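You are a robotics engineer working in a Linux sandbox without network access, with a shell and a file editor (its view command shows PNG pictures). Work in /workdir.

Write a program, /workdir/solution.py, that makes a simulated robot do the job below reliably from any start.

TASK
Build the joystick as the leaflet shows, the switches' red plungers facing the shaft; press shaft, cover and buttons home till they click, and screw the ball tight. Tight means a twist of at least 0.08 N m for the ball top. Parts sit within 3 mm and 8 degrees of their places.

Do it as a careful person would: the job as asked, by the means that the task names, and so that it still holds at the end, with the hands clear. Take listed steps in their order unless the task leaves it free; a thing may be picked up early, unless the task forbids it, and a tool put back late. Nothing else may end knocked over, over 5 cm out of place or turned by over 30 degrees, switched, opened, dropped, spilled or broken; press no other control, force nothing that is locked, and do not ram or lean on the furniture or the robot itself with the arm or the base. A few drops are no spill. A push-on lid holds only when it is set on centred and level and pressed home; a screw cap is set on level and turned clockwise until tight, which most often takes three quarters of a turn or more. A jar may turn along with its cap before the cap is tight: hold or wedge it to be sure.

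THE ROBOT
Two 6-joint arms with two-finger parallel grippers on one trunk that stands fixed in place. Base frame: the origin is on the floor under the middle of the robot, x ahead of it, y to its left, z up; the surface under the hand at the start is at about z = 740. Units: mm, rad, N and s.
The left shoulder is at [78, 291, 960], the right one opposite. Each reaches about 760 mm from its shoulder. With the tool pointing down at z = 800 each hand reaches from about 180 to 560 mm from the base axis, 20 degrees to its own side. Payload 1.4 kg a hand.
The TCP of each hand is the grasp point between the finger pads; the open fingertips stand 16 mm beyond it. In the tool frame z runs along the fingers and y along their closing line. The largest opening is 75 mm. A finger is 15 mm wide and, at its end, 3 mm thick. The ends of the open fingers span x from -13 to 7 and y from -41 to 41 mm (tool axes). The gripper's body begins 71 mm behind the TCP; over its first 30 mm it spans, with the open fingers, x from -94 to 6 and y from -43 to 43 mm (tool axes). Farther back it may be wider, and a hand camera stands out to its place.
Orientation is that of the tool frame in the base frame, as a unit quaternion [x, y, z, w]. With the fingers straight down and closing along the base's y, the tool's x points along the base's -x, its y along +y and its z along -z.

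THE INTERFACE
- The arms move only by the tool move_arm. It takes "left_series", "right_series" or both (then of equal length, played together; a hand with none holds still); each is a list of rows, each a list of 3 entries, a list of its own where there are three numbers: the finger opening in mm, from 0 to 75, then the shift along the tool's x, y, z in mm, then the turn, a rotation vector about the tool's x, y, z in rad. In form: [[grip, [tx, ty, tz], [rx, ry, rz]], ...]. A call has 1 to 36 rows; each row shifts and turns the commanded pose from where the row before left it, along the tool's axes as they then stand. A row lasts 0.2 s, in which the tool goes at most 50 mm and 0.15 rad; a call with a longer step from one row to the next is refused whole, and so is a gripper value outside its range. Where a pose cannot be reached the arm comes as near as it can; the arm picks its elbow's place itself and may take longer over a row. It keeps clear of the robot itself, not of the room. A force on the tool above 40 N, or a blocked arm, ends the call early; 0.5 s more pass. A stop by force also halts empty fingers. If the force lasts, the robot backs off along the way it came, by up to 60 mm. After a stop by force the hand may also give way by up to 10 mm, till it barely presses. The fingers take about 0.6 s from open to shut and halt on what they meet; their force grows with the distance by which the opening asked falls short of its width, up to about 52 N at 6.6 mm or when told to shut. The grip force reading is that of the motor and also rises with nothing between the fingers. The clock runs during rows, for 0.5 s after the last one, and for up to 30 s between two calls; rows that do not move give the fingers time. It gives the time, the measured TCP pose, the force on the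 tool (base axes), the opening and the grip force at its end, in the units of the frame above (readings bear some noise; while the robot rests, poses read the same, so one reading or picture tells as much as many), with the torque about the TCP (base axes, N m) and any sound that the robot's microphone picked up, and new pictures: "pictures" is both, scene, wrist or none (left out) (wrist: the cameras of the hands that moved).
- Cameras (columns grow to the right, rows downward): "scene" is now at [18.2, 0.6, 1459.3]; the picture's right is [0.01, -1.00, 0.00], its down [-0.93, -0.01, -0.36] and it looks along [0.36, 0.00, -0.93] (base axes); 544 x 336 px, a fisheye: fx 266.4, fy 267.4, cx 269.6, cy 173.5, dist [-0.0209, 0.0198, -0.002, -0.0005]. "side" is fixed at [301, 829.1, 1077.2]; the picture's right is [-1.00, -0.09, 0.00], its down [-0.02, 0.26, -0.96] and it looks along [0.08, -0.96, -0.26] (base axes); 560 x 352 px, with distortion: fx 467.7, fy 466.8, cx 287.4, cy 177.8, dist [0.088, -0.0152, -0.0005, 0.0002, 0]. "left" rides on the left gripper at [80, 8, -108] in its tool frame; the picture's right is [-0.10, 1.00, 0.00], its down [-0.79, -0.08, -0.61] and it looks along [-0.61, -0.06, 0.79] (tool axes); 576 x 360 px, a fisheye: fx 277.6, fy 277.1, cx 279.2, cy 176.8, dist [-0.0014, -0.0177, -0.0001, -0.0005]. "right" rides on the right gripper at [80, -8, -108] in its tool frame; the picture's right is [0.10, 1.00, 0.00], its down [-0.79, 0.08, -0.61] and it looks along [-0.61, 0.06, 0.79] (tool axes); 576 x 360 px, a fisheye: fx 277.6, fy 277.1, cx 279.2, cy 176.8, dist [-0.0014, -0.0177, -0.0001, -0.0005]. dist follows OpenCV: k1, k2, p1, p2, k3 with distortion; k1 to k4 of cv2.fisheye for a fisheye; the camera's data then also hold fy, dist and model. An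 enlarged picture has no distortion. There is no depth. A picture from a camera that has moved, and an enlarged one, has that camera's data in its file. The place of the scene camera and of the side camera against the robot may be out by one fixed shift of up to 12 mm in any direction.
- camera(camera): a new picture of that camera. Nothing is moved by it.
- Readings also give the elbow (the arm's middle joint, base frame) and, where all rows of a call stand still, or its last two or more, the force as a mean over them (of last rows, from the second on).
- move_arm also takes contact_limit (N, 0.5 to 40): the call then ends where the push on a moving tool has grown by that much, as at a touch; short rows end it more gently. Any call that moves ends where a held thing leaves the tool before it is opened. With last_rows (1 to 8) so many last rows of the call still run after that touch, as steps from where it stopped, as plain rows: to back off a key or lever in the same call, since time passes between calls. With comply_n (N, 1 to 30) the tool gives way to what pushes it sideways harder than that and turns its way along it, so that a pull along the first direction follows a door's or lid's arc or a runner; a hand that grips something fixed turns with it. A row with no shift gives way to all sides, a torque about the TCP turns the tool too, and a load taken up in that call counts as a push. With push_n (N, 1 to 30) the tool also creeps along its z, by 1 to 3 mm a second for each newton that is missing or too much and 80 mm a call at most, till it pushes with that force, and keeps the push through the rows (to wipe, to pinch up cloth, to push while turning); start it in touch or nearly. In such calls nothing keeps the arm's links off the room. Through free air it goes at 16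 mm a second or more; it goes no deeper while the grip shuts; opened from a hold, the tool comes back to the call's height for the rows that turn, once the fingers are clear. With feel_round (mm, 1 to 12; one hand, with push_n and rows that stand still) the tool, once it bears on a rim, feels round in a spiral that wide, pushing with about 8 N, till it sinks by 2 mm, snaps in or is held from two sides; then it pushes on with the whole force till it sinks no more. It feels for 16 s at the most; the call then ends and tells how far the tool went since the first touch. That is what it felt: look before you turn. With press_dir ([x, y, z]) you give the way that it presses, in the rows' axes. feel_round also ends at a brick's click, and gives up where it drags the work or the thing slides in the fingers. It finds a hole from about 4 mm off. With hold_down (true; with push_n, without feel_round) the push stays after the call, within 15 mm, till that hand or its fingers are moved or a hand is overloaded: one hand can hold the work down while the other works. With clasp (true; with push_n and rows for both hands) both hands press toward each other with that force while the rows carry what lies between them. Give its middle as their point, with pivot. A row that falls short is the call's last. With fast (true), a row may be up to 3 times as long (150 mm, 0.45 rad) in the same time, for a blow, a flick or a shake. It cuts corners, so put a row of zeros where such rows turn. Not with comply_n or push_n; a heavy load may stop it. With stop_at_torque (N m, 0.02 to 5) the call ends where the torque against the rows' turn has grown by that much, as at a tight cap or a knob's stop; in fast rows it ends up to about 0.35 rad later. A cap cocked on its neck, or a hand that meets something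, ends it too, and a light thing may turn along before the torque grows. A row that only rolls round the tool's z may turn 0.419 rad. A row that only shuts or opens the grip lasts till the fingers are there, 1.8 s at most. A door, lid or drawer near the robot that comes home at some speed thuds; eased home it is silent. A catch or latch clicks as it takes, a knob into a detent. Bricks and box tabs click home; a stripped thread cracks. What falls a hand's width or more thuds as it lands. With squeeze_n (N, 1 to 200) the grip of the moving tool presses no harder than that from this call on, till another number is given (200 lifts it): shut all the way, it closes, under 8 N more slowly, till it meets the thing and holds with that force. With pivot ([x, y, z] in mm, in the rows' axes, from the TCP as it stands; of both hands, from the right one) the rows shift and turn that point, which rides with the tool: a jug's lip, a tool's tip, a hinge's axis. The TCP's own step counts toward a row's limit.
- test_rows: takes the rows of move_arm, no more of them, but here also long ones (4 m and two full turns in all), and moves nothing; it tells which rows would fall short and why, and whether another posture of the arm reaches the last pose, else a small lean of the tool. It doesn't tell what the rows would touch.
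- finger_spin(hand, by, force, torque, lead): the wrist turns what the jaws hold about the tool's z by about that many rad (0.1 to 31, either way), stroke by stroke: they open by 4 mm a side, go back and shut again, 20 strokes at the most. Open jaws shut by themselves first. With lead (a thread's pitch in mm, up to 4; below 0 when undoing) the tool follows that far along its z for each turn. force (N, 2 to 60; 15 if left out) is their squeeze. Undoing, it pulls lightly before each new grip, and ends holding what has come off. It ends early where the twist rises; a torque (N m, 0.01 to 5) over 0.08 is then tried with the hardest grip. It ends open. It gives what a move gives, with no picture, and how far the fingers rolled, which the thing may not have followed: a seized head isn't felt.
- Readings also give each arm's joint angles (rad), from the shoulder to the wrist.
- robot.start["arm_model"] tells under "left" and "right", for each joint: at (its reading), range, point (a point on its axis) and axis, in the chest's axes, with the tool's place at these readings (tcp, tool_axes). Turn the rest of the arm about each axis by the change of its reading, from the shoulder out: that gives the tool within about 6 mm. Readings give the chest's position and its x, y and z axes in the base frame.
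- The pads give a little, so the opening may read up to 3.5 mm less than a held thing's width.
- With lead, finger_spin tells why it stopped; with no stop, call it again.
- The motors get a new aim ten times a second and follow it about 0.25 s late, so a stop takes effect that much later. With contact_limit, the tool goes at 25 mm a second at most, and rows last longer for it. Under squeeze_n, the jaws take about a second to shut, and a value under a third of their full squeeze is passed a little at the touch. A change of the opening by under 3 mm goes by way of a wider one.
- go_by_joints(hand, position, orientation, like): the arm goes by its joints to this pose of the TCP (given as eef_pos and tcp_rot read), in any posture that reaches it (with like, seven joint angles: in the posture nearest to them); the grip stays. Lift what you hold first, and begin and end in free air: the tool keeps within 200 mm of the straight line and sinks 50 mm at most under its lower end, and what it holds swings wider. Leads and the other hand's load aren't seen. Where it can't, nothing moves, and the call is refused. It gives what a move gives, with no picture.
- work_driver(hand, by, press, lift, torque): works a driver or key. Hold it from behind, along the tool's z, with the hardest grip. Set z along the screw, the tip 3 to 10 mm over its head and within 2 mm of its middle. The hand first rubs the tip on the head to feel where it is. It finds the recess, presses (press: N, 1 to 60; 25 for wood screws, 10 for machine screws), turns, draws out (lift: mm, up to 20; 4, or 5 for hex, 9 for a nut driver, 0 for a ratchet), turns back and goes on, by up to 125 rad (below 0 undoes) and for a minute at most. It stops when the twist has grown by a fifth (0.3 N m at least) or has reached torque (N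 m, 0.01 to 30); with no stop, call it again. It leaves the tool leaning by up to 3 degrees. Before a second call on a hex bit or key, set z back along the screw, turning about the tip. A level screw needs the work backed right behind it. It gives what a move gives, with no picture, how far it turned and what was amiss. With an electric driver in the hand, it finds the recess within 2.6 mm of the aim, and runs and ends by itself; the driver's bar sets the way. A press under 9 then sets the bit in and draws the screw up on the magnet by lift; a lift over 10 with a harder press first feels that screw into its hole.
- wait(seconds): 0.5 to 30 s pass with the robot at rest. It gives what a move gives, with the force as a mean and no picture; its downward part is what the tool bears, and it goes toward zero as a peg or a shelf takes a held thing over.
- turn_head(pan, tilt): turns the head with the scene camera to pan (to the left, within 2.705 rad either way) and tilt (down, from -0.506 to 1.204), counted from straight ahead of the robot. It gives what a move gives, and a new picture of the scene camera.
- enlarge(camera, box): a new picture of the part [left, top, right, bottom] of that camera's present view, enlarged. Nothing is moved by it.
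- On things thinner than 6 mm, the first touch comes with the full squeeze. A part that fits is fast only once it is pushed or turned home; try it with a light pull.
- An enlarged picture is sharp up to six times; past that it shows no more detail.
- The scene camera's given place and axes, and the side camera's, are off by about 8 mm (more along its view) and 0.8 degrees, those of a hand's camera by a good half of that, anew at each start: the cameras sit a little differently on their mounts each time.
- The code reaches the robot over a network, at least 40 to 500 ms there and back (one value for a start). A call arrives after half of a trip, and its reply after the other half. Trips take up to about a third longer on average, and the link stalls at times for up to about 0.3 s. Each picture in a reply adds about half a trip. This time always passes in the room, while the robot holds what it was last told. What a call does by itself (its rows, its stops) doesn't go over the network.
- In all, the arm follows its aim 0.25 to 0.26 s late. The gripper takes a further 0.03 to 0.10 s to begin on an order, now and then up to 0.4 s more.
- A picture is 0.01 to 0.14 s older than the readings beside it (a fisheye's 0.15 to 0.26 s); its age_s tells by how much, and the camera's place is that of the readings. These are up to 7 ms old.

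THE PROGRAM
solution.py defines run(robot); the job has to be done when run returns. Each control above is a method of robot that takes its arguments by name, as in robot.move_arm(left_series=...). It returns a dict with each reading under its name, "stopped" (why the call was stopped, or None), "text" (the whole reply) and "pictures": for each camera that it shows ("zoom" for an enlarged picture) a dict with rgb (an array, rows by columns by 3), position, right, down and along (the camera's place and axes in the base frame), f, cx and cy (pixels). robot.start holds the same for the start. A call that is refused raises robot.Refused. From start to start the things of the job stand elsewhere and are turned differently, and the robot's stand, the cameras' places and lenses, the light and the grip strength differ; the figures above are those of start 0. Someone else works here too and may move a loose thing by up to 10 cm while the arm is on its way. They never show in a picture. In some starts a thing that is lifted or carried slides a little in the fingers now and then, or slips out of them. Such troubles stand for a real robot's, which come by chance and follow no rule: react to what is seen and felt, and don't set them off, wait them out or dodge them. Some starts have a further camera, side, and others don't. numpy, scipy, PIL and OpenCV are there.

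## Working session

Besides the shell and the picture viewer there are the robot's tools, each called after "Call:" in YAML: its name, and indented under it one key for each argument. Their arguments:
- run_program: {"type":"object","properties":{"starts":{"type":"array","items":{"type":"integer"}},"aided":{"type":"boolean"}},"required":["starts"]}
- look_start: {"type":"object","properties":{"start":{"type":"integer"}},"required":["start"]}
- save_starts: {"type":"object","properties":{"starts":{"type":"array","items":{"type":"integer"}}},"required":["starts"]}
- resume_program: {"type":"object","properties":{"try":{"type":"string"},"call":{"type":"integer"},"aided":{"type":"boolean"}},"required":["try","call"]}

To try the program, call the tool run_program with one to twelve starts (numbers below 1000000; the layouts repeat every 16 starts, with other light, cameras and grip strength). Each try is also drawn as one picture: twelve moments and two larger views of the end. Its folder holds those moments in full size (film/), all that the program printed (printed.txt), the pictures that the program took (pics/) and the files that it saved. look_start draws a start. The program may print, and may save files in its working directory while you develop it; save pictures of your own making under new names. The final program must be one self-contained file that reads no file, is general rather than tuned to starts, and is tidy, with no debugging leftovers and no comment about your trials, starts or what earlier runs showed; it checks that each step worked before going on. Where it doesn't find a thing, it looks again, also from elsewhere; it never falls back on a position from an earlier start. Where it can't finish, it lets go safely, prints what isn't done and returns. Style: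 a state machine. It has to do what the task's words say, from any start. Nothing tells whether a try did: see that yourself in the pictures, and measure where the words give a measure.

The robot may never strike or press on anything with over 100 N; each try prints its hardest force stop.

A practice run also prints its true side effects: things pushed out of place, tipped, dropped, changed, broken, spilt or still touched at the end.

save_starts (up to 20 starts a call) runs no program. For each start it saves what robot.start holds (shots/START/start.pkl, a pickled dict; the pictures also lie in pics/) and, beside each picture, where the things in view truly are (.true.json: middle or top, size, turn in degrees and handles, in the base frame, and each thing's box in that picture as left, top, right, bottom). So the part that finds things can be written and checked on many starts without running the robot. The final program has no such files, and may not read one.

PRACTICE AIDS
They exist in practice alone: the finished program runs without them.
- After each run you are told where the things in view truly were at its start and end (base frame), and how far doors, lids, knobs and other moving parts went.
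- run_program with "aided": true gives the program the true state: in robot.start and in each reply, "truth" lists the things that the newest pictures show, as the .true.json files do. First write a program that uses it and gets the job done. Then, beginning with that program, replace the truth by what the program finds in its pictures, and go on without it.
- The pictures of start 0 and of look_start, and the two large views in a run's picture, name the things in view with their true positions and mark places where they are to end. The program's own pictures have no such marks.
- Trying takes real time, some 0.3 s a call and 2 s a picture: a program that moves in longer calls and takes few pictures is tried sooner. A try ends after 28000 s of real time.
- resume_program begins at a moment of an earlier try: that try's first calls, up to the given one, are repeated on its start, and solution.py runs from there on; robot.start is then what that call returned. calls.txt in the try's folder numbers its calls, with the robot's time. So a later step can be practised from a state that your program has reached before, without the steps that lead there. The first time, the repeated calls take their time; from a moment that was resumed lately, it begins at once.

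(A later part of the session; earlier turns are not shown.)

```bash
cd /workdir && ls && wc -l src/*.py && cat final.sh build.sh
```

```text
__pycache__
an1.py
an10.py
an11.py
an12.py
an2.py
an3.py
an4.py
an5.py
an6.py
an7.py
an8.py
an9.py
b1.py
b2.py
bl1.py
bl2.py
build.sh
bundle.py
cal1.py
cal2.pkl
cal2.py
cal3.pkl
cal3.py
cal4.py
cal5.py
cal6.pkl
cal6.py
cal7.py
cal8.py
cal9.pkl
cal9.py
dev.py
dev0.py
dr0.py
dump.py
ed.py
exp_a.py
exp_arm.py
final.sh
final_v1.py
final_v2.py
go.py
go0.py
go1.py
head.txt
hooks.py
hu1.py
hu2.py
hu3.py
hu4.py
hu5.py
hu6.py
kin.py
kin0.py
ld1.py
ld2.py
ld3.py
ld4.py
lib0.py
lib1.py
mont.py
p1.py
p2.py
p3.py
pics
pl1.py
pl2.py
pl3.py
pl4.py
pl5.py
pl6.py
pl7.py
rep.sh
rep2.sh
runs
shots
solution.py
src
src_v1
src_v2
src_v3
src_v4
src_v5
src_v6
src_v7
src_v8
start0
sv1.py
sv2.py
sv3.py
sv4.py
sv5.py
sv6.py
t1.py
t2.py
t3.py
tail.txt
   255 src/a_geom.py
   130 src/b_kin.py
   238 src/c_parts.py
   285 src/d_vision.py
   337 src/e_world.py
   380 src/f_plan.py
   250 src/g_arm.py
   174 src/h_eyes.py
   661 src/i_job.py
  2710 total
#!/bin/bash
cd /workdir; python3 - <<'P'
import glob
parts=[''.join(l for l in open(f) if not l.rstrip().endswith('#D')) for f in sorted(glob.glob('src/[a-z]_*.py'))]
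s=open('head.txt').read()+'\n'+'\n\n'.join(parts+[open('tail.txt').read()])
open('solution.py','w').write(s)
P
python3 -m py_compile solution.py; wc solution.py; awk 'length>100{print FILENAME": "FNR": "length}' solution.py; grep -n "log(\|#D\|DEG\|truth\|checkpoint\|open(" solution.py | grep -v "np.log("
#!/bin/bash
# usage: build.sh [extra files]
cd /workdir; python3 - "$@" <<'P'
import sys,glob
open('solution.py','w').write('\n\n'.join(open(f).read() for f in sorted(glob.glob('src/[a-z]_*.py'))+sys.argv[1:]))
P
python3 -m py_compile solution.py
```

```bash
cd /workdir && cat src/i_job.py
```

```text
# ----------------------------------------------------------------------------
# The job: a state machine in which each state returns the next one
# ----------------------------------------------------------------------------

PATIENCE = 8  # troubles that one step may have
THREAD = 6.0  # the length of the ball's thread, at 1 mm a turn
FORCES = (4, 8, 12, 17, 23)  # N, tried in turn on a part that has to click
BALL_SETTLES = 0.3  # rad of lean from which the ball rocks back onto its flat
TIGHT = 0.17  # N m beyond the running torque


@dataclass(eq=False)
class Step:
    name: str
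    kind: Kind
    seat: np.ndarray  # in the base's frame
    catches: tuple  # heights above the seat at which the part can catch on something
    clear: float  # the height above the seat at which it is brought in
    drop: float = 0.0  # the height above the seat at which it is let go
    clicks: bool = False
    done: bool = False
    troubles: int = 0
    relays: int = 0
    regripped: bool = False
    doubted: bool = False  # one look has missed the part in its seat


def leaflet_steps():
    return [*[Step(f"switch {k + 1}", SWITCH, seat, (9.5,), 26)
              for k, seat in enumerate(SWITCH_SEATS)],
            Step("shaft", SHAFT, pose([*AXIS, 13]), (11.5,), 36, clicks=True),
            Step("ring", RING, pose([*AXIS, SOCKET_TOP]), (78.5, 68.5), 94, drop=11),
            Step("cover", COVER, pose([0, 0, 12]), (58, 15), 120, clicks=True),
            *[Step(f"button {k + 1}", BUTTON, pose([*hole, 28]), (18,), 34, drop=5, clicks=True)
              for k, hole in enumerate(BUTTON_HOLES)],
            Step("sleeve", SLEEVE, pose([*AXIS, 61]), (42, 32), 58),
            Step("ball", BALL, pose([*AXIS, 95]), (8,), 24, drop=THREAD)]


class Job:
    def __init__(self, robot):
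        self.robot, self.world = robot, World()
        self.eyes = Eyes(robot, self.world)
        self.arms = {hand: Arm(robot, self.world, hand) for hand in SIDES}
        self.base, self.steps = self.world.the(BASE), leaflet_steps()
        self.world.the(SHAFT).sit(self.world.the(HOLDER), SHAFT_IN_HOLDER)
        self.arm = self.plan = self.stroke = None
        self.seat = self.goal = pose()  # the part's seat in the base's frame, and as last seen
        self.catches, self.attempts = [], 0
        self.turned, self.torques = 0.0, []
        self.ball_axis = UP  # as the ball was last set down

    @property
    def step(self):
        return next((step for step in self.steps if not step.done), None)

    @property
    def resting(self):
        """The part that was left in its seat and is not yet known to be home."""
        return next(iter(self.base.riders[sum(step.done for step in self.steps):]), None)

    def run(self, state):
        while state:
            checkpoint(self, state)  #D
            try:
                state = state()
            except (Trouble, self.robot.Refused, np.linalg.LinAlgError) as trouble:
                print(f"Trouble in {state.__name__}: {trouble}")
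                state = self.after_trouble(state, trouble)
        undone = [step.name for step in self.steps if not step.done]
        print("Not done: " + ", ".join(undone) if undone else "The joystick is built.")

    def after_trouble(self, state, trouble):
        if state == self.finish:
            return None
        if self.step is None or state == self.give_up:
            return self.finish
        self.step.troubles += 1
        if self.step.troubles > PATIENCE:
            return self.give_up
        if state == self.fetch and (self.step.troubles > 1 or near_body(self.arm.tool)):
            self.arm.snags.append(self.arm.q)
        if state == self.fetch and self.step.troubles % 3 == 0 and not self.arm.load:
            self.plan.part.fall(self.arm.tool[:3, 3])  # it may have been knocked over
            return self.recover
        return self.choose if isinstance(trouble, Outdated) else self.recover

    # -- helpers --

    def use(self, arm):
        for other in self.arms.values():
            if other is not arm:
                other.park()
        self.arm = arm
        return arm

    def loose_parts(self):
        """The parts that the step can use; one that has fallen comes first."""
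        parts = [part for part in self.world.all(self.step.kind)
                 if part.known and part.host is not self.base]
        return [part for part in parts if part.leads] or parts

    def present_grip(self, arm):
        return Grips(self.world, arm.load).only(arm.hand, self.plan.hold, inverse(arm.held))

    def headroom(self):
        """How far the open hand has to rise to be clear of the part and of its seat."""
        step, part = self.step, self.plan.part
        shaft = step.catches[0] - step.drop if part.kind is RING and part.host else 0
        hold = self.plan.hold
        return max(part.kind.height - hold.point[2], shaft, 30 * hold.righting) + 21

    def look_at_seat(self, radius=60):
        """Measure the held part and its seat in one picture."""
        arm, kind = self.arm, self.step.kind
        middle = apply(arm.tool @ arm.held, UP * kind.height / 3)
        view = arm.view(middle, max(radius, kind.radius + 15))
        self.eyes.see_load(arm, view)
        self.goal = self.eyes.see(view, self.base, 0.4 if kind is COVER else 0.5) @ self.seat

    def miss(self):
        return difference(self.arm.tool @ self.arm.held, self.goal)

    def above_seat(self, height, aside=(0, 0)):
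        """The tool's pose that has the held part so high above its seat."""
        return shifted(self.goal, [*aside, height]) @ inverse(self.arm.held)

    def clicked(self):
        return self.step.clicks and self.world.click

    def press(self, tool):
        """Push harder and harder till the part clicks, as far as the arm's posture allows."""
        for force in FORCES:
            if self.clicked() or force > max(FORCES[0], self.arm.strength()):
                break
            self.arm.push(tool, force)
            log("press", None, [], force, difference(self.arm.tool, tool) * DEG, self.arm.force)  #D

    def let_go(self):
        arm = self.arm
        arm.let_go(Clutter(self.world, arm.load).opening(arm.tool, self.plan.hold.spread)[0])
        arm.ease(shifted(arm.tool, UP * self.headroom()), 5, learn=False)

    def leave(self):
        """Let go of the part in its seat."""
        short = max(0, self.miss()[2] - self.step.drop)
        self.arm.load.sit(self.base, shifted(self.seat, UP * short))
        self.world.doubt(self.base, 1.0, 0.01)
        self.let_go()

    def get_clear(self):
        """Rise out of the work; the hand keeps its part unless that is gone or fast in the base."""
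        arm = self.arm
        if arm is None or arm.parked:
            return
        if arm.load and not arm.load.host and arm.has(self.plan.hold):
            miss = self.miss()
            if norm(miss[:2]) < 20 and miss[2] < self.step.catches[0] + 3 and arm.tug():
                self.leave()
        elif arm.load or arm.grip < arm.gap - 2:
            if arm.load and not arm.load.host:
                self.note_fall()
            arm.let_go(arm.gap + 12)
        arm.withdraw()

    def note_fall(self):
        """A part that was over its seat is looked for there first; the cover is easy to find."""
        part = self.arm.load
        if part.kind not in (SHAFT, BALL) and not self.plan.relay and norm(self.miss()[:2]) < 8:
            part.sit(self.base, self.seat)
        elif part.kind is not COVER:
            part.fall(apply(self.arm.tool @ self.arm.held, part.kind.middle))

    # -- states: getting to know the bench --

    def prepare(self):
        for arm in self.arms.values():
            arm.park()
            arm.calibrate()
        return self.survey

    def survey(self):
        for arm in self.arms.values():
            arm.park()
        self.eyes.scan_from_head()
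        return self.look_around

    def look_around(self):
        """Look with the hands' cameras for what the head did not find."""
        for (x, z, tilt), arm in product(((300, 1000, 0.0), (440, 960, 0.4)), self.arms.values()):
            if any(not thing.kind.rough for thing in self.world.missing()):
                self.use(arm).travel(hand_down([x, 190 * arm.side, z], 0, tilt),
                                     None if arm.load else 75)
                self.eyes.scan_from_hand(arm, below(apply(arm.tool, [-30, 0, 240]))).partial()
        if self.base.pose is None:
            raise Trouble("the base is not found")
        return self.sight

    def sight(self):
        """Each arm looks at a thing from high above, which ties it to the head's view."""
        for arm in self.arms.values():
            if not arm.tied:
                root = swivel_point(arm.side)
                thing = min((thing for thing in self.world.standing() if not thing.kind.rough),
                            key=lambda thing: abs(norm(thing.pose[:2, 3] - root[:2]) - 380)
                            + {BASE: 0, COVER: 100}.get(thing.kind, 200))
                away = (thing.pose[:3, 3] - root) * [1, 1, 0]
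                stand = root + away * min(1, 400 / norm(away)) + UP * -70
                tilt = np.clip((norm(away) - 450) / 400, 0, 0.5)
                self.use(arm).travel(hand_down(stand, math.atan2(away[1], away[0]), tilt), 75)
                self.eyes.see(arm.view(thing.pose[:3, 3], thing.kind.radius + 35), thing)
                arm.tied = True
        return self.choose

    def seek(self):
        """Look for a fallen part from several sides, till a second look bears out a first."""
        part = self.world.fallen()
        for count, lead in enumerate(part.leads):
            sides = vantages(self.world, lead + UP * 15, 105 + part.kind.reach)
            for look, (hand, tool) in enumerate(islice(sides, 5)):
                arm = self.use(self.arms[hand])
                arm.travel(tool, 75)
                with suppress(Trouble):
                    if part.known:
                        view = arm.view(apply(part.pose, part.kind.middle), part.kind.reach + 25)
                        if not self.world.is_taken(part, self.eyes.see(view, part, 0.6)):
                            return self.place_fallen(part)
                self.eyes.hunt(arm, part, lead)
                if not part.known and look >= (0 if count else 2):
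                    break
            part.lose()
        part.leads = []
        raise Trouble(f"the {part.kind.name} is not found")

    def place_fallen(self, part):
        """The part is either in its seat already or lies loose."""
        step, found = self.step, inverse(self.base.pose) @ part.pose
        part.leads = [below(part.pose[:3, 3])]
        seat = min(turned(step.kind, step.seat), key=lambda seat: norm(difference(found, seat)[3:]))
        miss = difference(found, seat)
        log("fallen", None, [], part.kind.name, part.pose[:3, 3], round(lean(part.pose) * 57.3), miss * DEG)  #D
        truth(self.robot, True)  #D
        if (part.kind is step.kind and norm(miss[:2]) < 4 and abs(miss[2]) < step.drop + 5
                and norm(miss[3:]) < 0.2):
            self.seat, part.leads = seat, []
            part.sit(self.base, shifted(seat, UP * max(0, miss[2] - step.drop)))
        return self.inspect_ball if part.kind is BALL and not part.host else self.choose

    def inspect_ball(self):
        """Only its insert shows how a fallen ball lies, so look for that from several sides."""
        ball = self.world.the(BALL)
        for hand, tool in islice(vantages(self.world, apply(ball.pose, BALL_CENTRE), 70), 5):
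            arm = self.use(self.arms[hand])
            arm.travel(tool, 75)
            with suppress(Trouble):
                axis = self.eyes.see_ball_axis(arm.view(apply(ball.pose, BALL_CENTRE), 35), ball)
                log("axis", None, [], axis, self.ball_axis)  #D
                if axis is not None:
                    self.ball_axis = axis
                    break
        if self.ball_axis[2] < math.cos(BALL_SETTLES):
            ball.pose = (pose(apply(ball.pose, BALL_CENTRE), swing(UP, self.ball_axis))
                         @ inverse(pose(BALL_CENTRE)))
        self.ball_axis = UP
        return self.choose

    # -- states: taking a part --

    def choose(self):
        step = self.step
        if step is None:
            return self.finish
        if any(arm.load for arm in self.arms.values()):
            return self.choose_again
        if self.world.fallen():
            return self.seek
        if self.resting:
            return self.reach_ball if step.kind is BALL else self.revisit
        planner, parts = Planner(self.world, step), self.loose_parts()
        if not parts:
            for part in self.world.missing():
                if part.kind is step.kind and step.troubles:
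                    part.fall(self.base.pose[:3, 3])
            raise Trouble(f"no {step.kind.name} is found")
        for caution in (1.0, 0.4):
            self.world.caution = caution
            if plan := planner.best(parts, self.steps):
                break
        if plan is None or plan.relay and step.relays > 7:
            if step.troubles > 1:
                parts[0].fall(parts[0].place[:3, 3])  # something else may have been taken for it
            raise Trouble(f"no hand can bring the {step.kind.name} to its place")
        self.plan = plan
        log("plan", None, [], step.name, plan.part.kind.name, plan.hand, plan.hold.point, round(math.asin(-plan.grasp[2, 0]), 2), round(plan.cost, 2), plan.part.place[:3, 3], plan.relay, plan.hold.skew, self.world.caution)  #D
        return self.fetch

    def choose_again(self):
        """With a part still in the hand: try its seat anew, or set it down for a fresh hold."""
        arm = self.use(self.arms[self.plan.hand])
        planner = Planner(self.world, self.step)
        grips = self.present_grip(arm)
        onward = arm.load.kind is self.step.kind and planner.to_seat(grips)
        if arm.load.kind is SHAFT and (onward or not self.plan.hold.righting):
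            onward = onward or self.plan
        elif not onward or self.step.troubles % 2 == 0 or self.plan.hold.righting:
            onward = planner.to_bench(grips, self.base.pose[:3, 3]) or onward
        if not onward:
            raise Trouble(f"there is no place for the {arm.load.kind.name}")
        self.plan = onward
        return self.set_down if onward.relay else self.carry

    def fetch(self):
        plan, part = self.plan, self.plan.part
        arm, carrier = self.use(self.arms[plan.hand]), part.host or part
        planned, grasp = part.place, plan.grasp
        gap = Clutter(self.world, part).opening(planned @ grasp, plan.hold.spread)[0]
        above = self.headroom() + 3
        arm.travel(shifted(planned @ grasp, UP * above), min(75, gap + 16))
        arm.grip = gap
        for border, height in ((28, above - 10), (12, 0)):
            if plan.hold.righting:
                view = arm.view(apply(part.place, part.kind.middle), part.kind.reach + border + 6)
< truncated lines 323-324 >
...rder)
            self.eyes.see(view, carrier)
            if (norm(difference(part.place, planned)[3:]) > 0.3 or not all(
                    arm.reaches(shifted(part.place @ grasp, UP * up)) for up in (0, 20))):
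                raise Outdated(f"the {part.kind.name} stands otherwise than was planned for")
            miss = arm.ease(shifted(part.place @ grasp, UP * height))
        log("down", None, [], miss * DEG, arm.droop * 1e3)  #D
        for _ in range(2):
            if np.abs(miss[:3]).max() > 1.3:
                miss = arm.ease(part.place @ grasp)
                log("down", None, [], miss * DEG, arm.droop * 1e3)  #D
        if np.abs(miss[:3]).max() > 5:
            raise Trouble(f"the fingers do not get round the {part.kind.name}")
        lies, fallen = part.place, bool(part.leads)
        arm.take_hold(part, lies, plan.hold)
        if fallen and arm.tug():
            part.fall(lies[:3, 3])
            self.let_go()
            raise Trouble(f"the {part.kind.name} is caught on something")
        arm.play([arm.aimed(q) for q in arm.line(shifted(arm.tool, UP * 20), 4)])
        if plan.hold.righting:
            arm.withdraw()
            return self.choose_again
        return self.set_down if plan.relay else self.carry

    def tip_up(self):
        """Put a toppled part down as near to upright as the hand can turn it, and let it settle."""
        arm, part = self.arm, self.arm.load
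        tool = self.plan.target @ inverse(arm.held)
        arm.travel(shifted(tool, UP * 70))
        arm.ease(tool, 4, learn=False)
        arm.push(tool, 1.0)
        log("tip", None, [], round(lean(arm.tool @ arm.held) * 57.3), difference(arm.tool, tool) * DEG)  #D
        part.fall(apply(self.plan.target, part.kind.middle))
        if part.kind is BALL:
            self.ball_axis = self.plan.target[:3, 2]
        self.step.relays += 1
        self.let_go()
        arm.withdraw()
        return self.choose

    def set_down(self):
        if self.plan.hold.righting:
            return self.tip_up()
        arm, target = self.arm, self.plan.target
        part = arm.load
        arm.travel(shifted(target, UP * 20) @ inverse(arm.held))
        self.eyes.see_load(arm, arm.view((arm.tool @ arm.held)[:3, 3], part.kind.radius + 28))
        arm.ease(shifted(target, UP * -1) @ inverse(arm.held), learn=False)
        arm.push(target @ inverse(arm.held), 1.5)
        stands = arm.tool @ arm.held
        self.world.put(part, pose([*stands[:2, 3], TABLE], yaw=heading(stands)), 3, 0.1)
        self.let_go()
        self.step.relays += 1
        self.eyes.see(arm.view(part.pose[:3, 3], part.kind.radius + 28), part)
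        return self.choose

    # -- states: fitting a part --

    def carry(self):
        arm, step = self.arm, self.step
        self.seat = min(turned(step.kind, step.seat), key=lambda seat: abs(wrap(
            heading(self.base.pose @ seat) - heading(self.plan.target))))
        self.goal = self.base.pose @ self.seat
        self.catches, self.attempts, self.world.click = list(step.catches), 0, False
        if step.kind is COVER:
            return self.peer
        arm.travel(self.above_seat(step.clear))
        self.look_at_seat()
        return self.align

    def peer(self):
        """The cover will hide the base, so look at that from a little to one side."""
        arm, over = self.arm, self.above_seat(self.step.clear)
        facing = heading(over @ pose(matrix=FLIP))
        asides = [shifted(over, rot(UP * (facing + turn)) @ [far, 0, 0])
                  for turn, far in ((0, 55), (0.8, 60), (-0.8, 60), (1.6, 65), (-1.6, 65))]
        arm.travel(next(filter(arm.reaches, asides), over))
        view = arm.view(self.base.pose[:3, 3], 115)
        self.eyes.see_load(arm, view)
        self.goal = self.eyes.see(view, self.base) @ self.seat
        arm.travel(self.above_seat(self.step.clear))
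        return self.align

    def align(self):
        for _ in range(3):
            self.arm.ease(self.above_seat(self.catches[0] + 5), 3.5)
            self.look_at_seat()
            log("hover", None, [], self.miss() * DEG, self.arm.droop * 1e3)  #D
            if norm(self.miss()[:2]) < 1.4:
                break
        return self.insert

    def insert(self):
        """Try the part lightly at its next catch; each new attempt aims a little aside."""
        arm, catch = self.arm, self.catches[0]
        asides = [(0, 0), (0, 0), *circle(1.2, count=5)]
        if self.attempts >= len(asides):
            raise Trouble(f"the {self.step.name} does not go in")
        tool = self.above_seat(catch - 3, asides[self.attempts])
        arm.ease(tool, 1.5, learn=False)
        arm.push(tool, 2.5)
        self.world.doubt(self.base, 0.5, 0.005)
        log("peck", None, [], self.miss() * DEG, arm.force)  #D
        if self.step.kind is BALL:
            return self.start_thread
        if self.miss()[2] > catch - 2.2 or norm(self.miss()[:2]) > 10:
            self.attempts += 1
            return self.align
        self.catches.pop(0)
        return self.align if self.catches else self.lower

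    def lower(self):
        arm, step = self.arm, self.step
        tool = self.above_seat(step.drop)
        arm.ease(tool, 2.5, learn=False)
        if step.drop:
            if self.miss()[2] > step.drop + 5:
                arm.push(tool, 2.5)
            log("low", None, [], self.miss() * DEG, arm.force)  #D
            return self.try_again if self.miss()[2] > step.drop + 5 else self.release
        if step.clicks:
            self.press(tool)
        else:
            arm.push(tool, FORCES[0])
        if self.clicked():
            return self.release
        if step.clicks and arm.strength() < FORCES[2] and not step.regripped:
            step.regripped = True
            self.leave()
            return self.revisit
        self.look_at_seat()
        miss = self.miss()
        log("seen", None, [], miss * DEG, arm.force)  #D
        if norm(miss[:2]) > 2.2 or miss[2] > (1.5 if step.clicks else 5.5) or norm(miss[3:]) > 0.12:
            return self.try_again
        return self.release if not step.clicks or arm.tug() else self.try_again

    def try_again(self):
        self.catches = self.catches or list(self.step.catches[-1:])
        self.attempts += 1
        self.arm.ease(shifted(self.arm.tool, UP * (self.catches[0] + 5 - self.miss()[2])), 3.5)
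        return self.align

    def release(self):
        self.leave()
        if self.step.kind is BUTTON:
            return self.press_home
        return self.accept if self.step.clicks else self.check

    def revisit(self):
        """Come back to a part that rests in its seat, with the hold that suits the seat best."""
        part, step = self.resting, self.step
        place = shifted(part.place, UP * step.drop)
        if not (plan := Grips(self.world, part).at(place).plan([place])):
            raise Trouble(f"no hand reaches the {step.name}")
        self.plan, arm = plan, self.use(self.arms[plan.hand])
        arm.held = inverse(plan.grasp)
        gap = Clutter(self.world, part).opening(place @ plan.grasp, plan.hold.width)[0]
        arm.travel(shifted(place @ plan.grasp, UP * self.headroom()), gap)
        log("revisit", None, [], plan.hand, round(math.asin(-plan.grasp[2, 0]), 2), plan.cost)  #D
        return self.take_again if step.clicks and not step.drop else self.check

    def take_again(self):
        arm, part = self.arm, self.resting
        self.eyes.see(arm.view(part.place[:3, 3], BASE.radius + 15), self.base, 0.4)
        arm.ease(part.place @ self.plan.grasp)
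        arm.take_hold(part, part.place, self.plan.hold)
        self.catches = []
        self.look_at_seat()
        return self.lower

    def press_home(self):
        """Press on the top of the part with the shut fingers, harder and harder till it clicks."""
        arm = self.arm
        arm.set_grip(1)
        tips = apply(arm.tool, box((-5.5, 5.3), [0], [TIP]))
        top = apply(self.goal, UP * (self.step.kind.height + np.ptp(tips[:, 2]) / 2))
        touch = shifted(arm.tool, top - tips.mean(0))
        arm.ease(shifted(touch, UP * 7), 3.5)
        self.press(touch)
        arm.ease(shifted(touch, UP * 22), 5, learn=False)
        arm.set_grip(self.plan.hold.width + 14)
        self.world.doubt(self.base, 1.0, 0.01)
        return self.accept if self.clicked() else self.check

    def check(self):
        arm, step, part = self.arm, self.step, self.resting
        found = self.eyes.see_seated(arm.view(part.place[:3, 3], 50), part, self.seat)
        if found is None or found[2, 3] < self.seat[2, 3] - 4.5:
            if step.doubted:
                part.fall(part.place[:3, 3])
            step.doubted = not step.doubted
            raise Trouble(f"the {step.name} is not seen in its place")
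        miss = difference(found, self.seat)
        home = (miss[2] < (3 if step.kind is SWITCH else 4.5) and norm(miss[:2]) < 2.8
                and norm(miss[3:]) < 0.13)
        if home and not step.clicks:
            return self.accept
        place, self.goal = self.base.pose @ found, self.base.pose @ self.seat
        arm.ease(shifted(place, UP * max(0, step.drop - miss[2] - 2)) @ inverse(arm.held))
        arm.take_hold(part, place, self.plan.hold)
        if home and arm.tug():
            self.leave()
            return self.accept
        return self.try_again

    def accept(self):
        self.resting.sit(self.base, self.seat)
        self.step.done, self.world.click = True, False
        for arm in self.arms.values():
            arm.snags.clear()
        truth(self.robot)  #D
        return self.choose

    # -- states: screwing the ball on --

    def start_thread(self):
        """Turn the ball as far as this hold allows, and try it with a light pull."""
        arm, miss = self.arm, self.miss()
        if norm(miss[:2]) > 2.8 or miss[2] > THREAD + 3.5:
            return self.try_again
        tool, centre = arm.tool, apply(arm.tool @ arm.held, BALL_CENTRE)
        angles = np.arange(0, 2.3, 0.1)
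        room = turning_room(self.world, arm.hand, tool, centre, angles[1:])
        angle = angles[(room + [False]).index(False)]
        for start, end in pieces(angle, 0.45):
            arm.swing(tool, centre, start, end, 3)
        if not arm.tug():
            arm.swing(shifted(tool, UP * 10), centre, angle + 0.01, 0, 0)
            return self.try_again
        self.turned = angle
        self.leave()
        return self.reach_ball

    def ball_centre(self, base):
        height = max(0, THREAD - self.turned / (2 * math.pi))
        return apply(base @ self.step.seat, BALL_CENTRE) + UP * height

    def reach_ball(self):
        self.world.doubt(self.base, 1.5, 0.02)
        centre = self.ball_centre(self.base.pose)
        self.stroke = best_stroke(self.world, centre)
        if self.stroke is None:
            raise Trouble("no hand can turn the ball")
        arm = self.use(self.arms[self.stroke.hand])
        arm.travel(shifted(self.stroke.first, centre + UP * 40), STROKE_GAP + 10)
        log("stroke", None, [], self.stroke.hand, math.asin(-self.stroke.first[2, 0]), self.stroke.angle)  #D
        if self.ball_height() is None:
            self.resting.fall(centre)
            raise Trouble("the ball is not on the shaft")
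        return self.screw

    def ball_height(self):
        """How far above its seat the ball is seen; None if it is not there."""
        view = self.arm.view(apply(self.base.pose, [*AXIS, 70]), 80)
        found = self.eyes.see_seated(view, self.resting, self.step.seat)
        return None if found is None else found[2, 3] - self.step.seat[2, 3]

    def screw(self):
        """One stroke of the wrist round the shaft, in pieces between which the torque is read."""
        arm, stroke = self.arm, self.stroke
        if self.turned > 2 * math.pi * (THREAD + 5):
            raise Trouble("the ball does not get tight")
        self.world.doubt(self.base, 0.7, 0.007)
        view = arm.view(apply(self.base.pose, [*AXIS, 50]), 75)
        centre = self.ball_centre(self.eyes.see(view, self.base))
        tool = shifted(stroke.first, centre)
        arm.grip = STROKE_GAP
        arm.ease(tool, 4)
        arm.set_grip(0)
        if abs(arm.gap - BALL.holds[0].width + 1.5) > 3.5:
            raise Trouble("the ball is not between the fingers")
        near_end = self.turned + stroke.angle > 2 * math.pi * (THREAD - 0.8)
        for start, end in pieces(stroke.angle, 0.2 if near_end else 0.4):
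            arm.swing(tool, centre, start, end, 2)
            self.turned += end - start
            if self.resists():
                arm.swing(tool, centre, end, end + 0.06, 2)
                if self.resists():
                    return self.check_ball
        log("turned", None, [], self.turned, np.array(self.torques[-len(pieces(stroke.angle, 0.2 if near_end else 0.4)):]) * 100, arm.gap)  #D
        arm.let_go(STROKE_GAP)
        arm.swing(tool, centre, stroke.angle, 0, 0)
        return self.screw

    def resists(self):
        self.torques.append(self.arm.torque[2])
        return self.torques[-1] > TIGHT + np.clip(np.median(self.torques), 0.03, 0.12)

    def check_ball(self):
        """A ball that resists is tight only if it is all the way down."""
        arm = self.arm
        log("tight", None, [], self.turned, np.array(self.torques[-8:]) * 100)  #D
        arm.let_go(STROKE_GAP + 6)
        arm.ease(shifted(arm.tool, UP * 30), 5, learn=False)
        self.world.doubt(self.base, 5, 0.1)
        height = self.ball_height()
        if height is None or height > 2 and self.turned < 2 * math.pi * (THREAD - 0.7):
            raise Trouble("the ball is not all the way down")
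        self.step.done = True
        truth(self.robot)  #D
        return self.finish

    # -- states: troubles and the end --

    def recover(self):
        """Get the hand out of the work and look afresh."""
        self.get_clear()
        if self.resting and self.clicked():
            self.accept()
        for thing in self.world.standing():
            self.world.doubt(thing, 1.5, 0.02)
        return self.survey if self.arm else self.prepare

    def give_up(self):
        """Set down what a hand still holds."""
        self.get_clear()
        for arm in self.arms.values():
            if arm.load:
                grips = self.present_grip(self.use(arm))
                spots, costs = free_spots(self.world, grips, arm.tool[:3, 3])
                if plan := grips.plan(spots @ grips.attitude, extras=costs):
                    self.plan = plan
                    self.set_down()
        return self.finish

    def finish(self):
        self.get_clear()
        for arm in self.arms.values():
            arm.park()
        return None


def pieces(angle, size):
    """An angle cut into equal pieces of at most this size."""
    cuts = np.linspace(0, angle, math.ceil(angle / size) + 1)
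    return list(zip(cuts, cuts[1:]))
```

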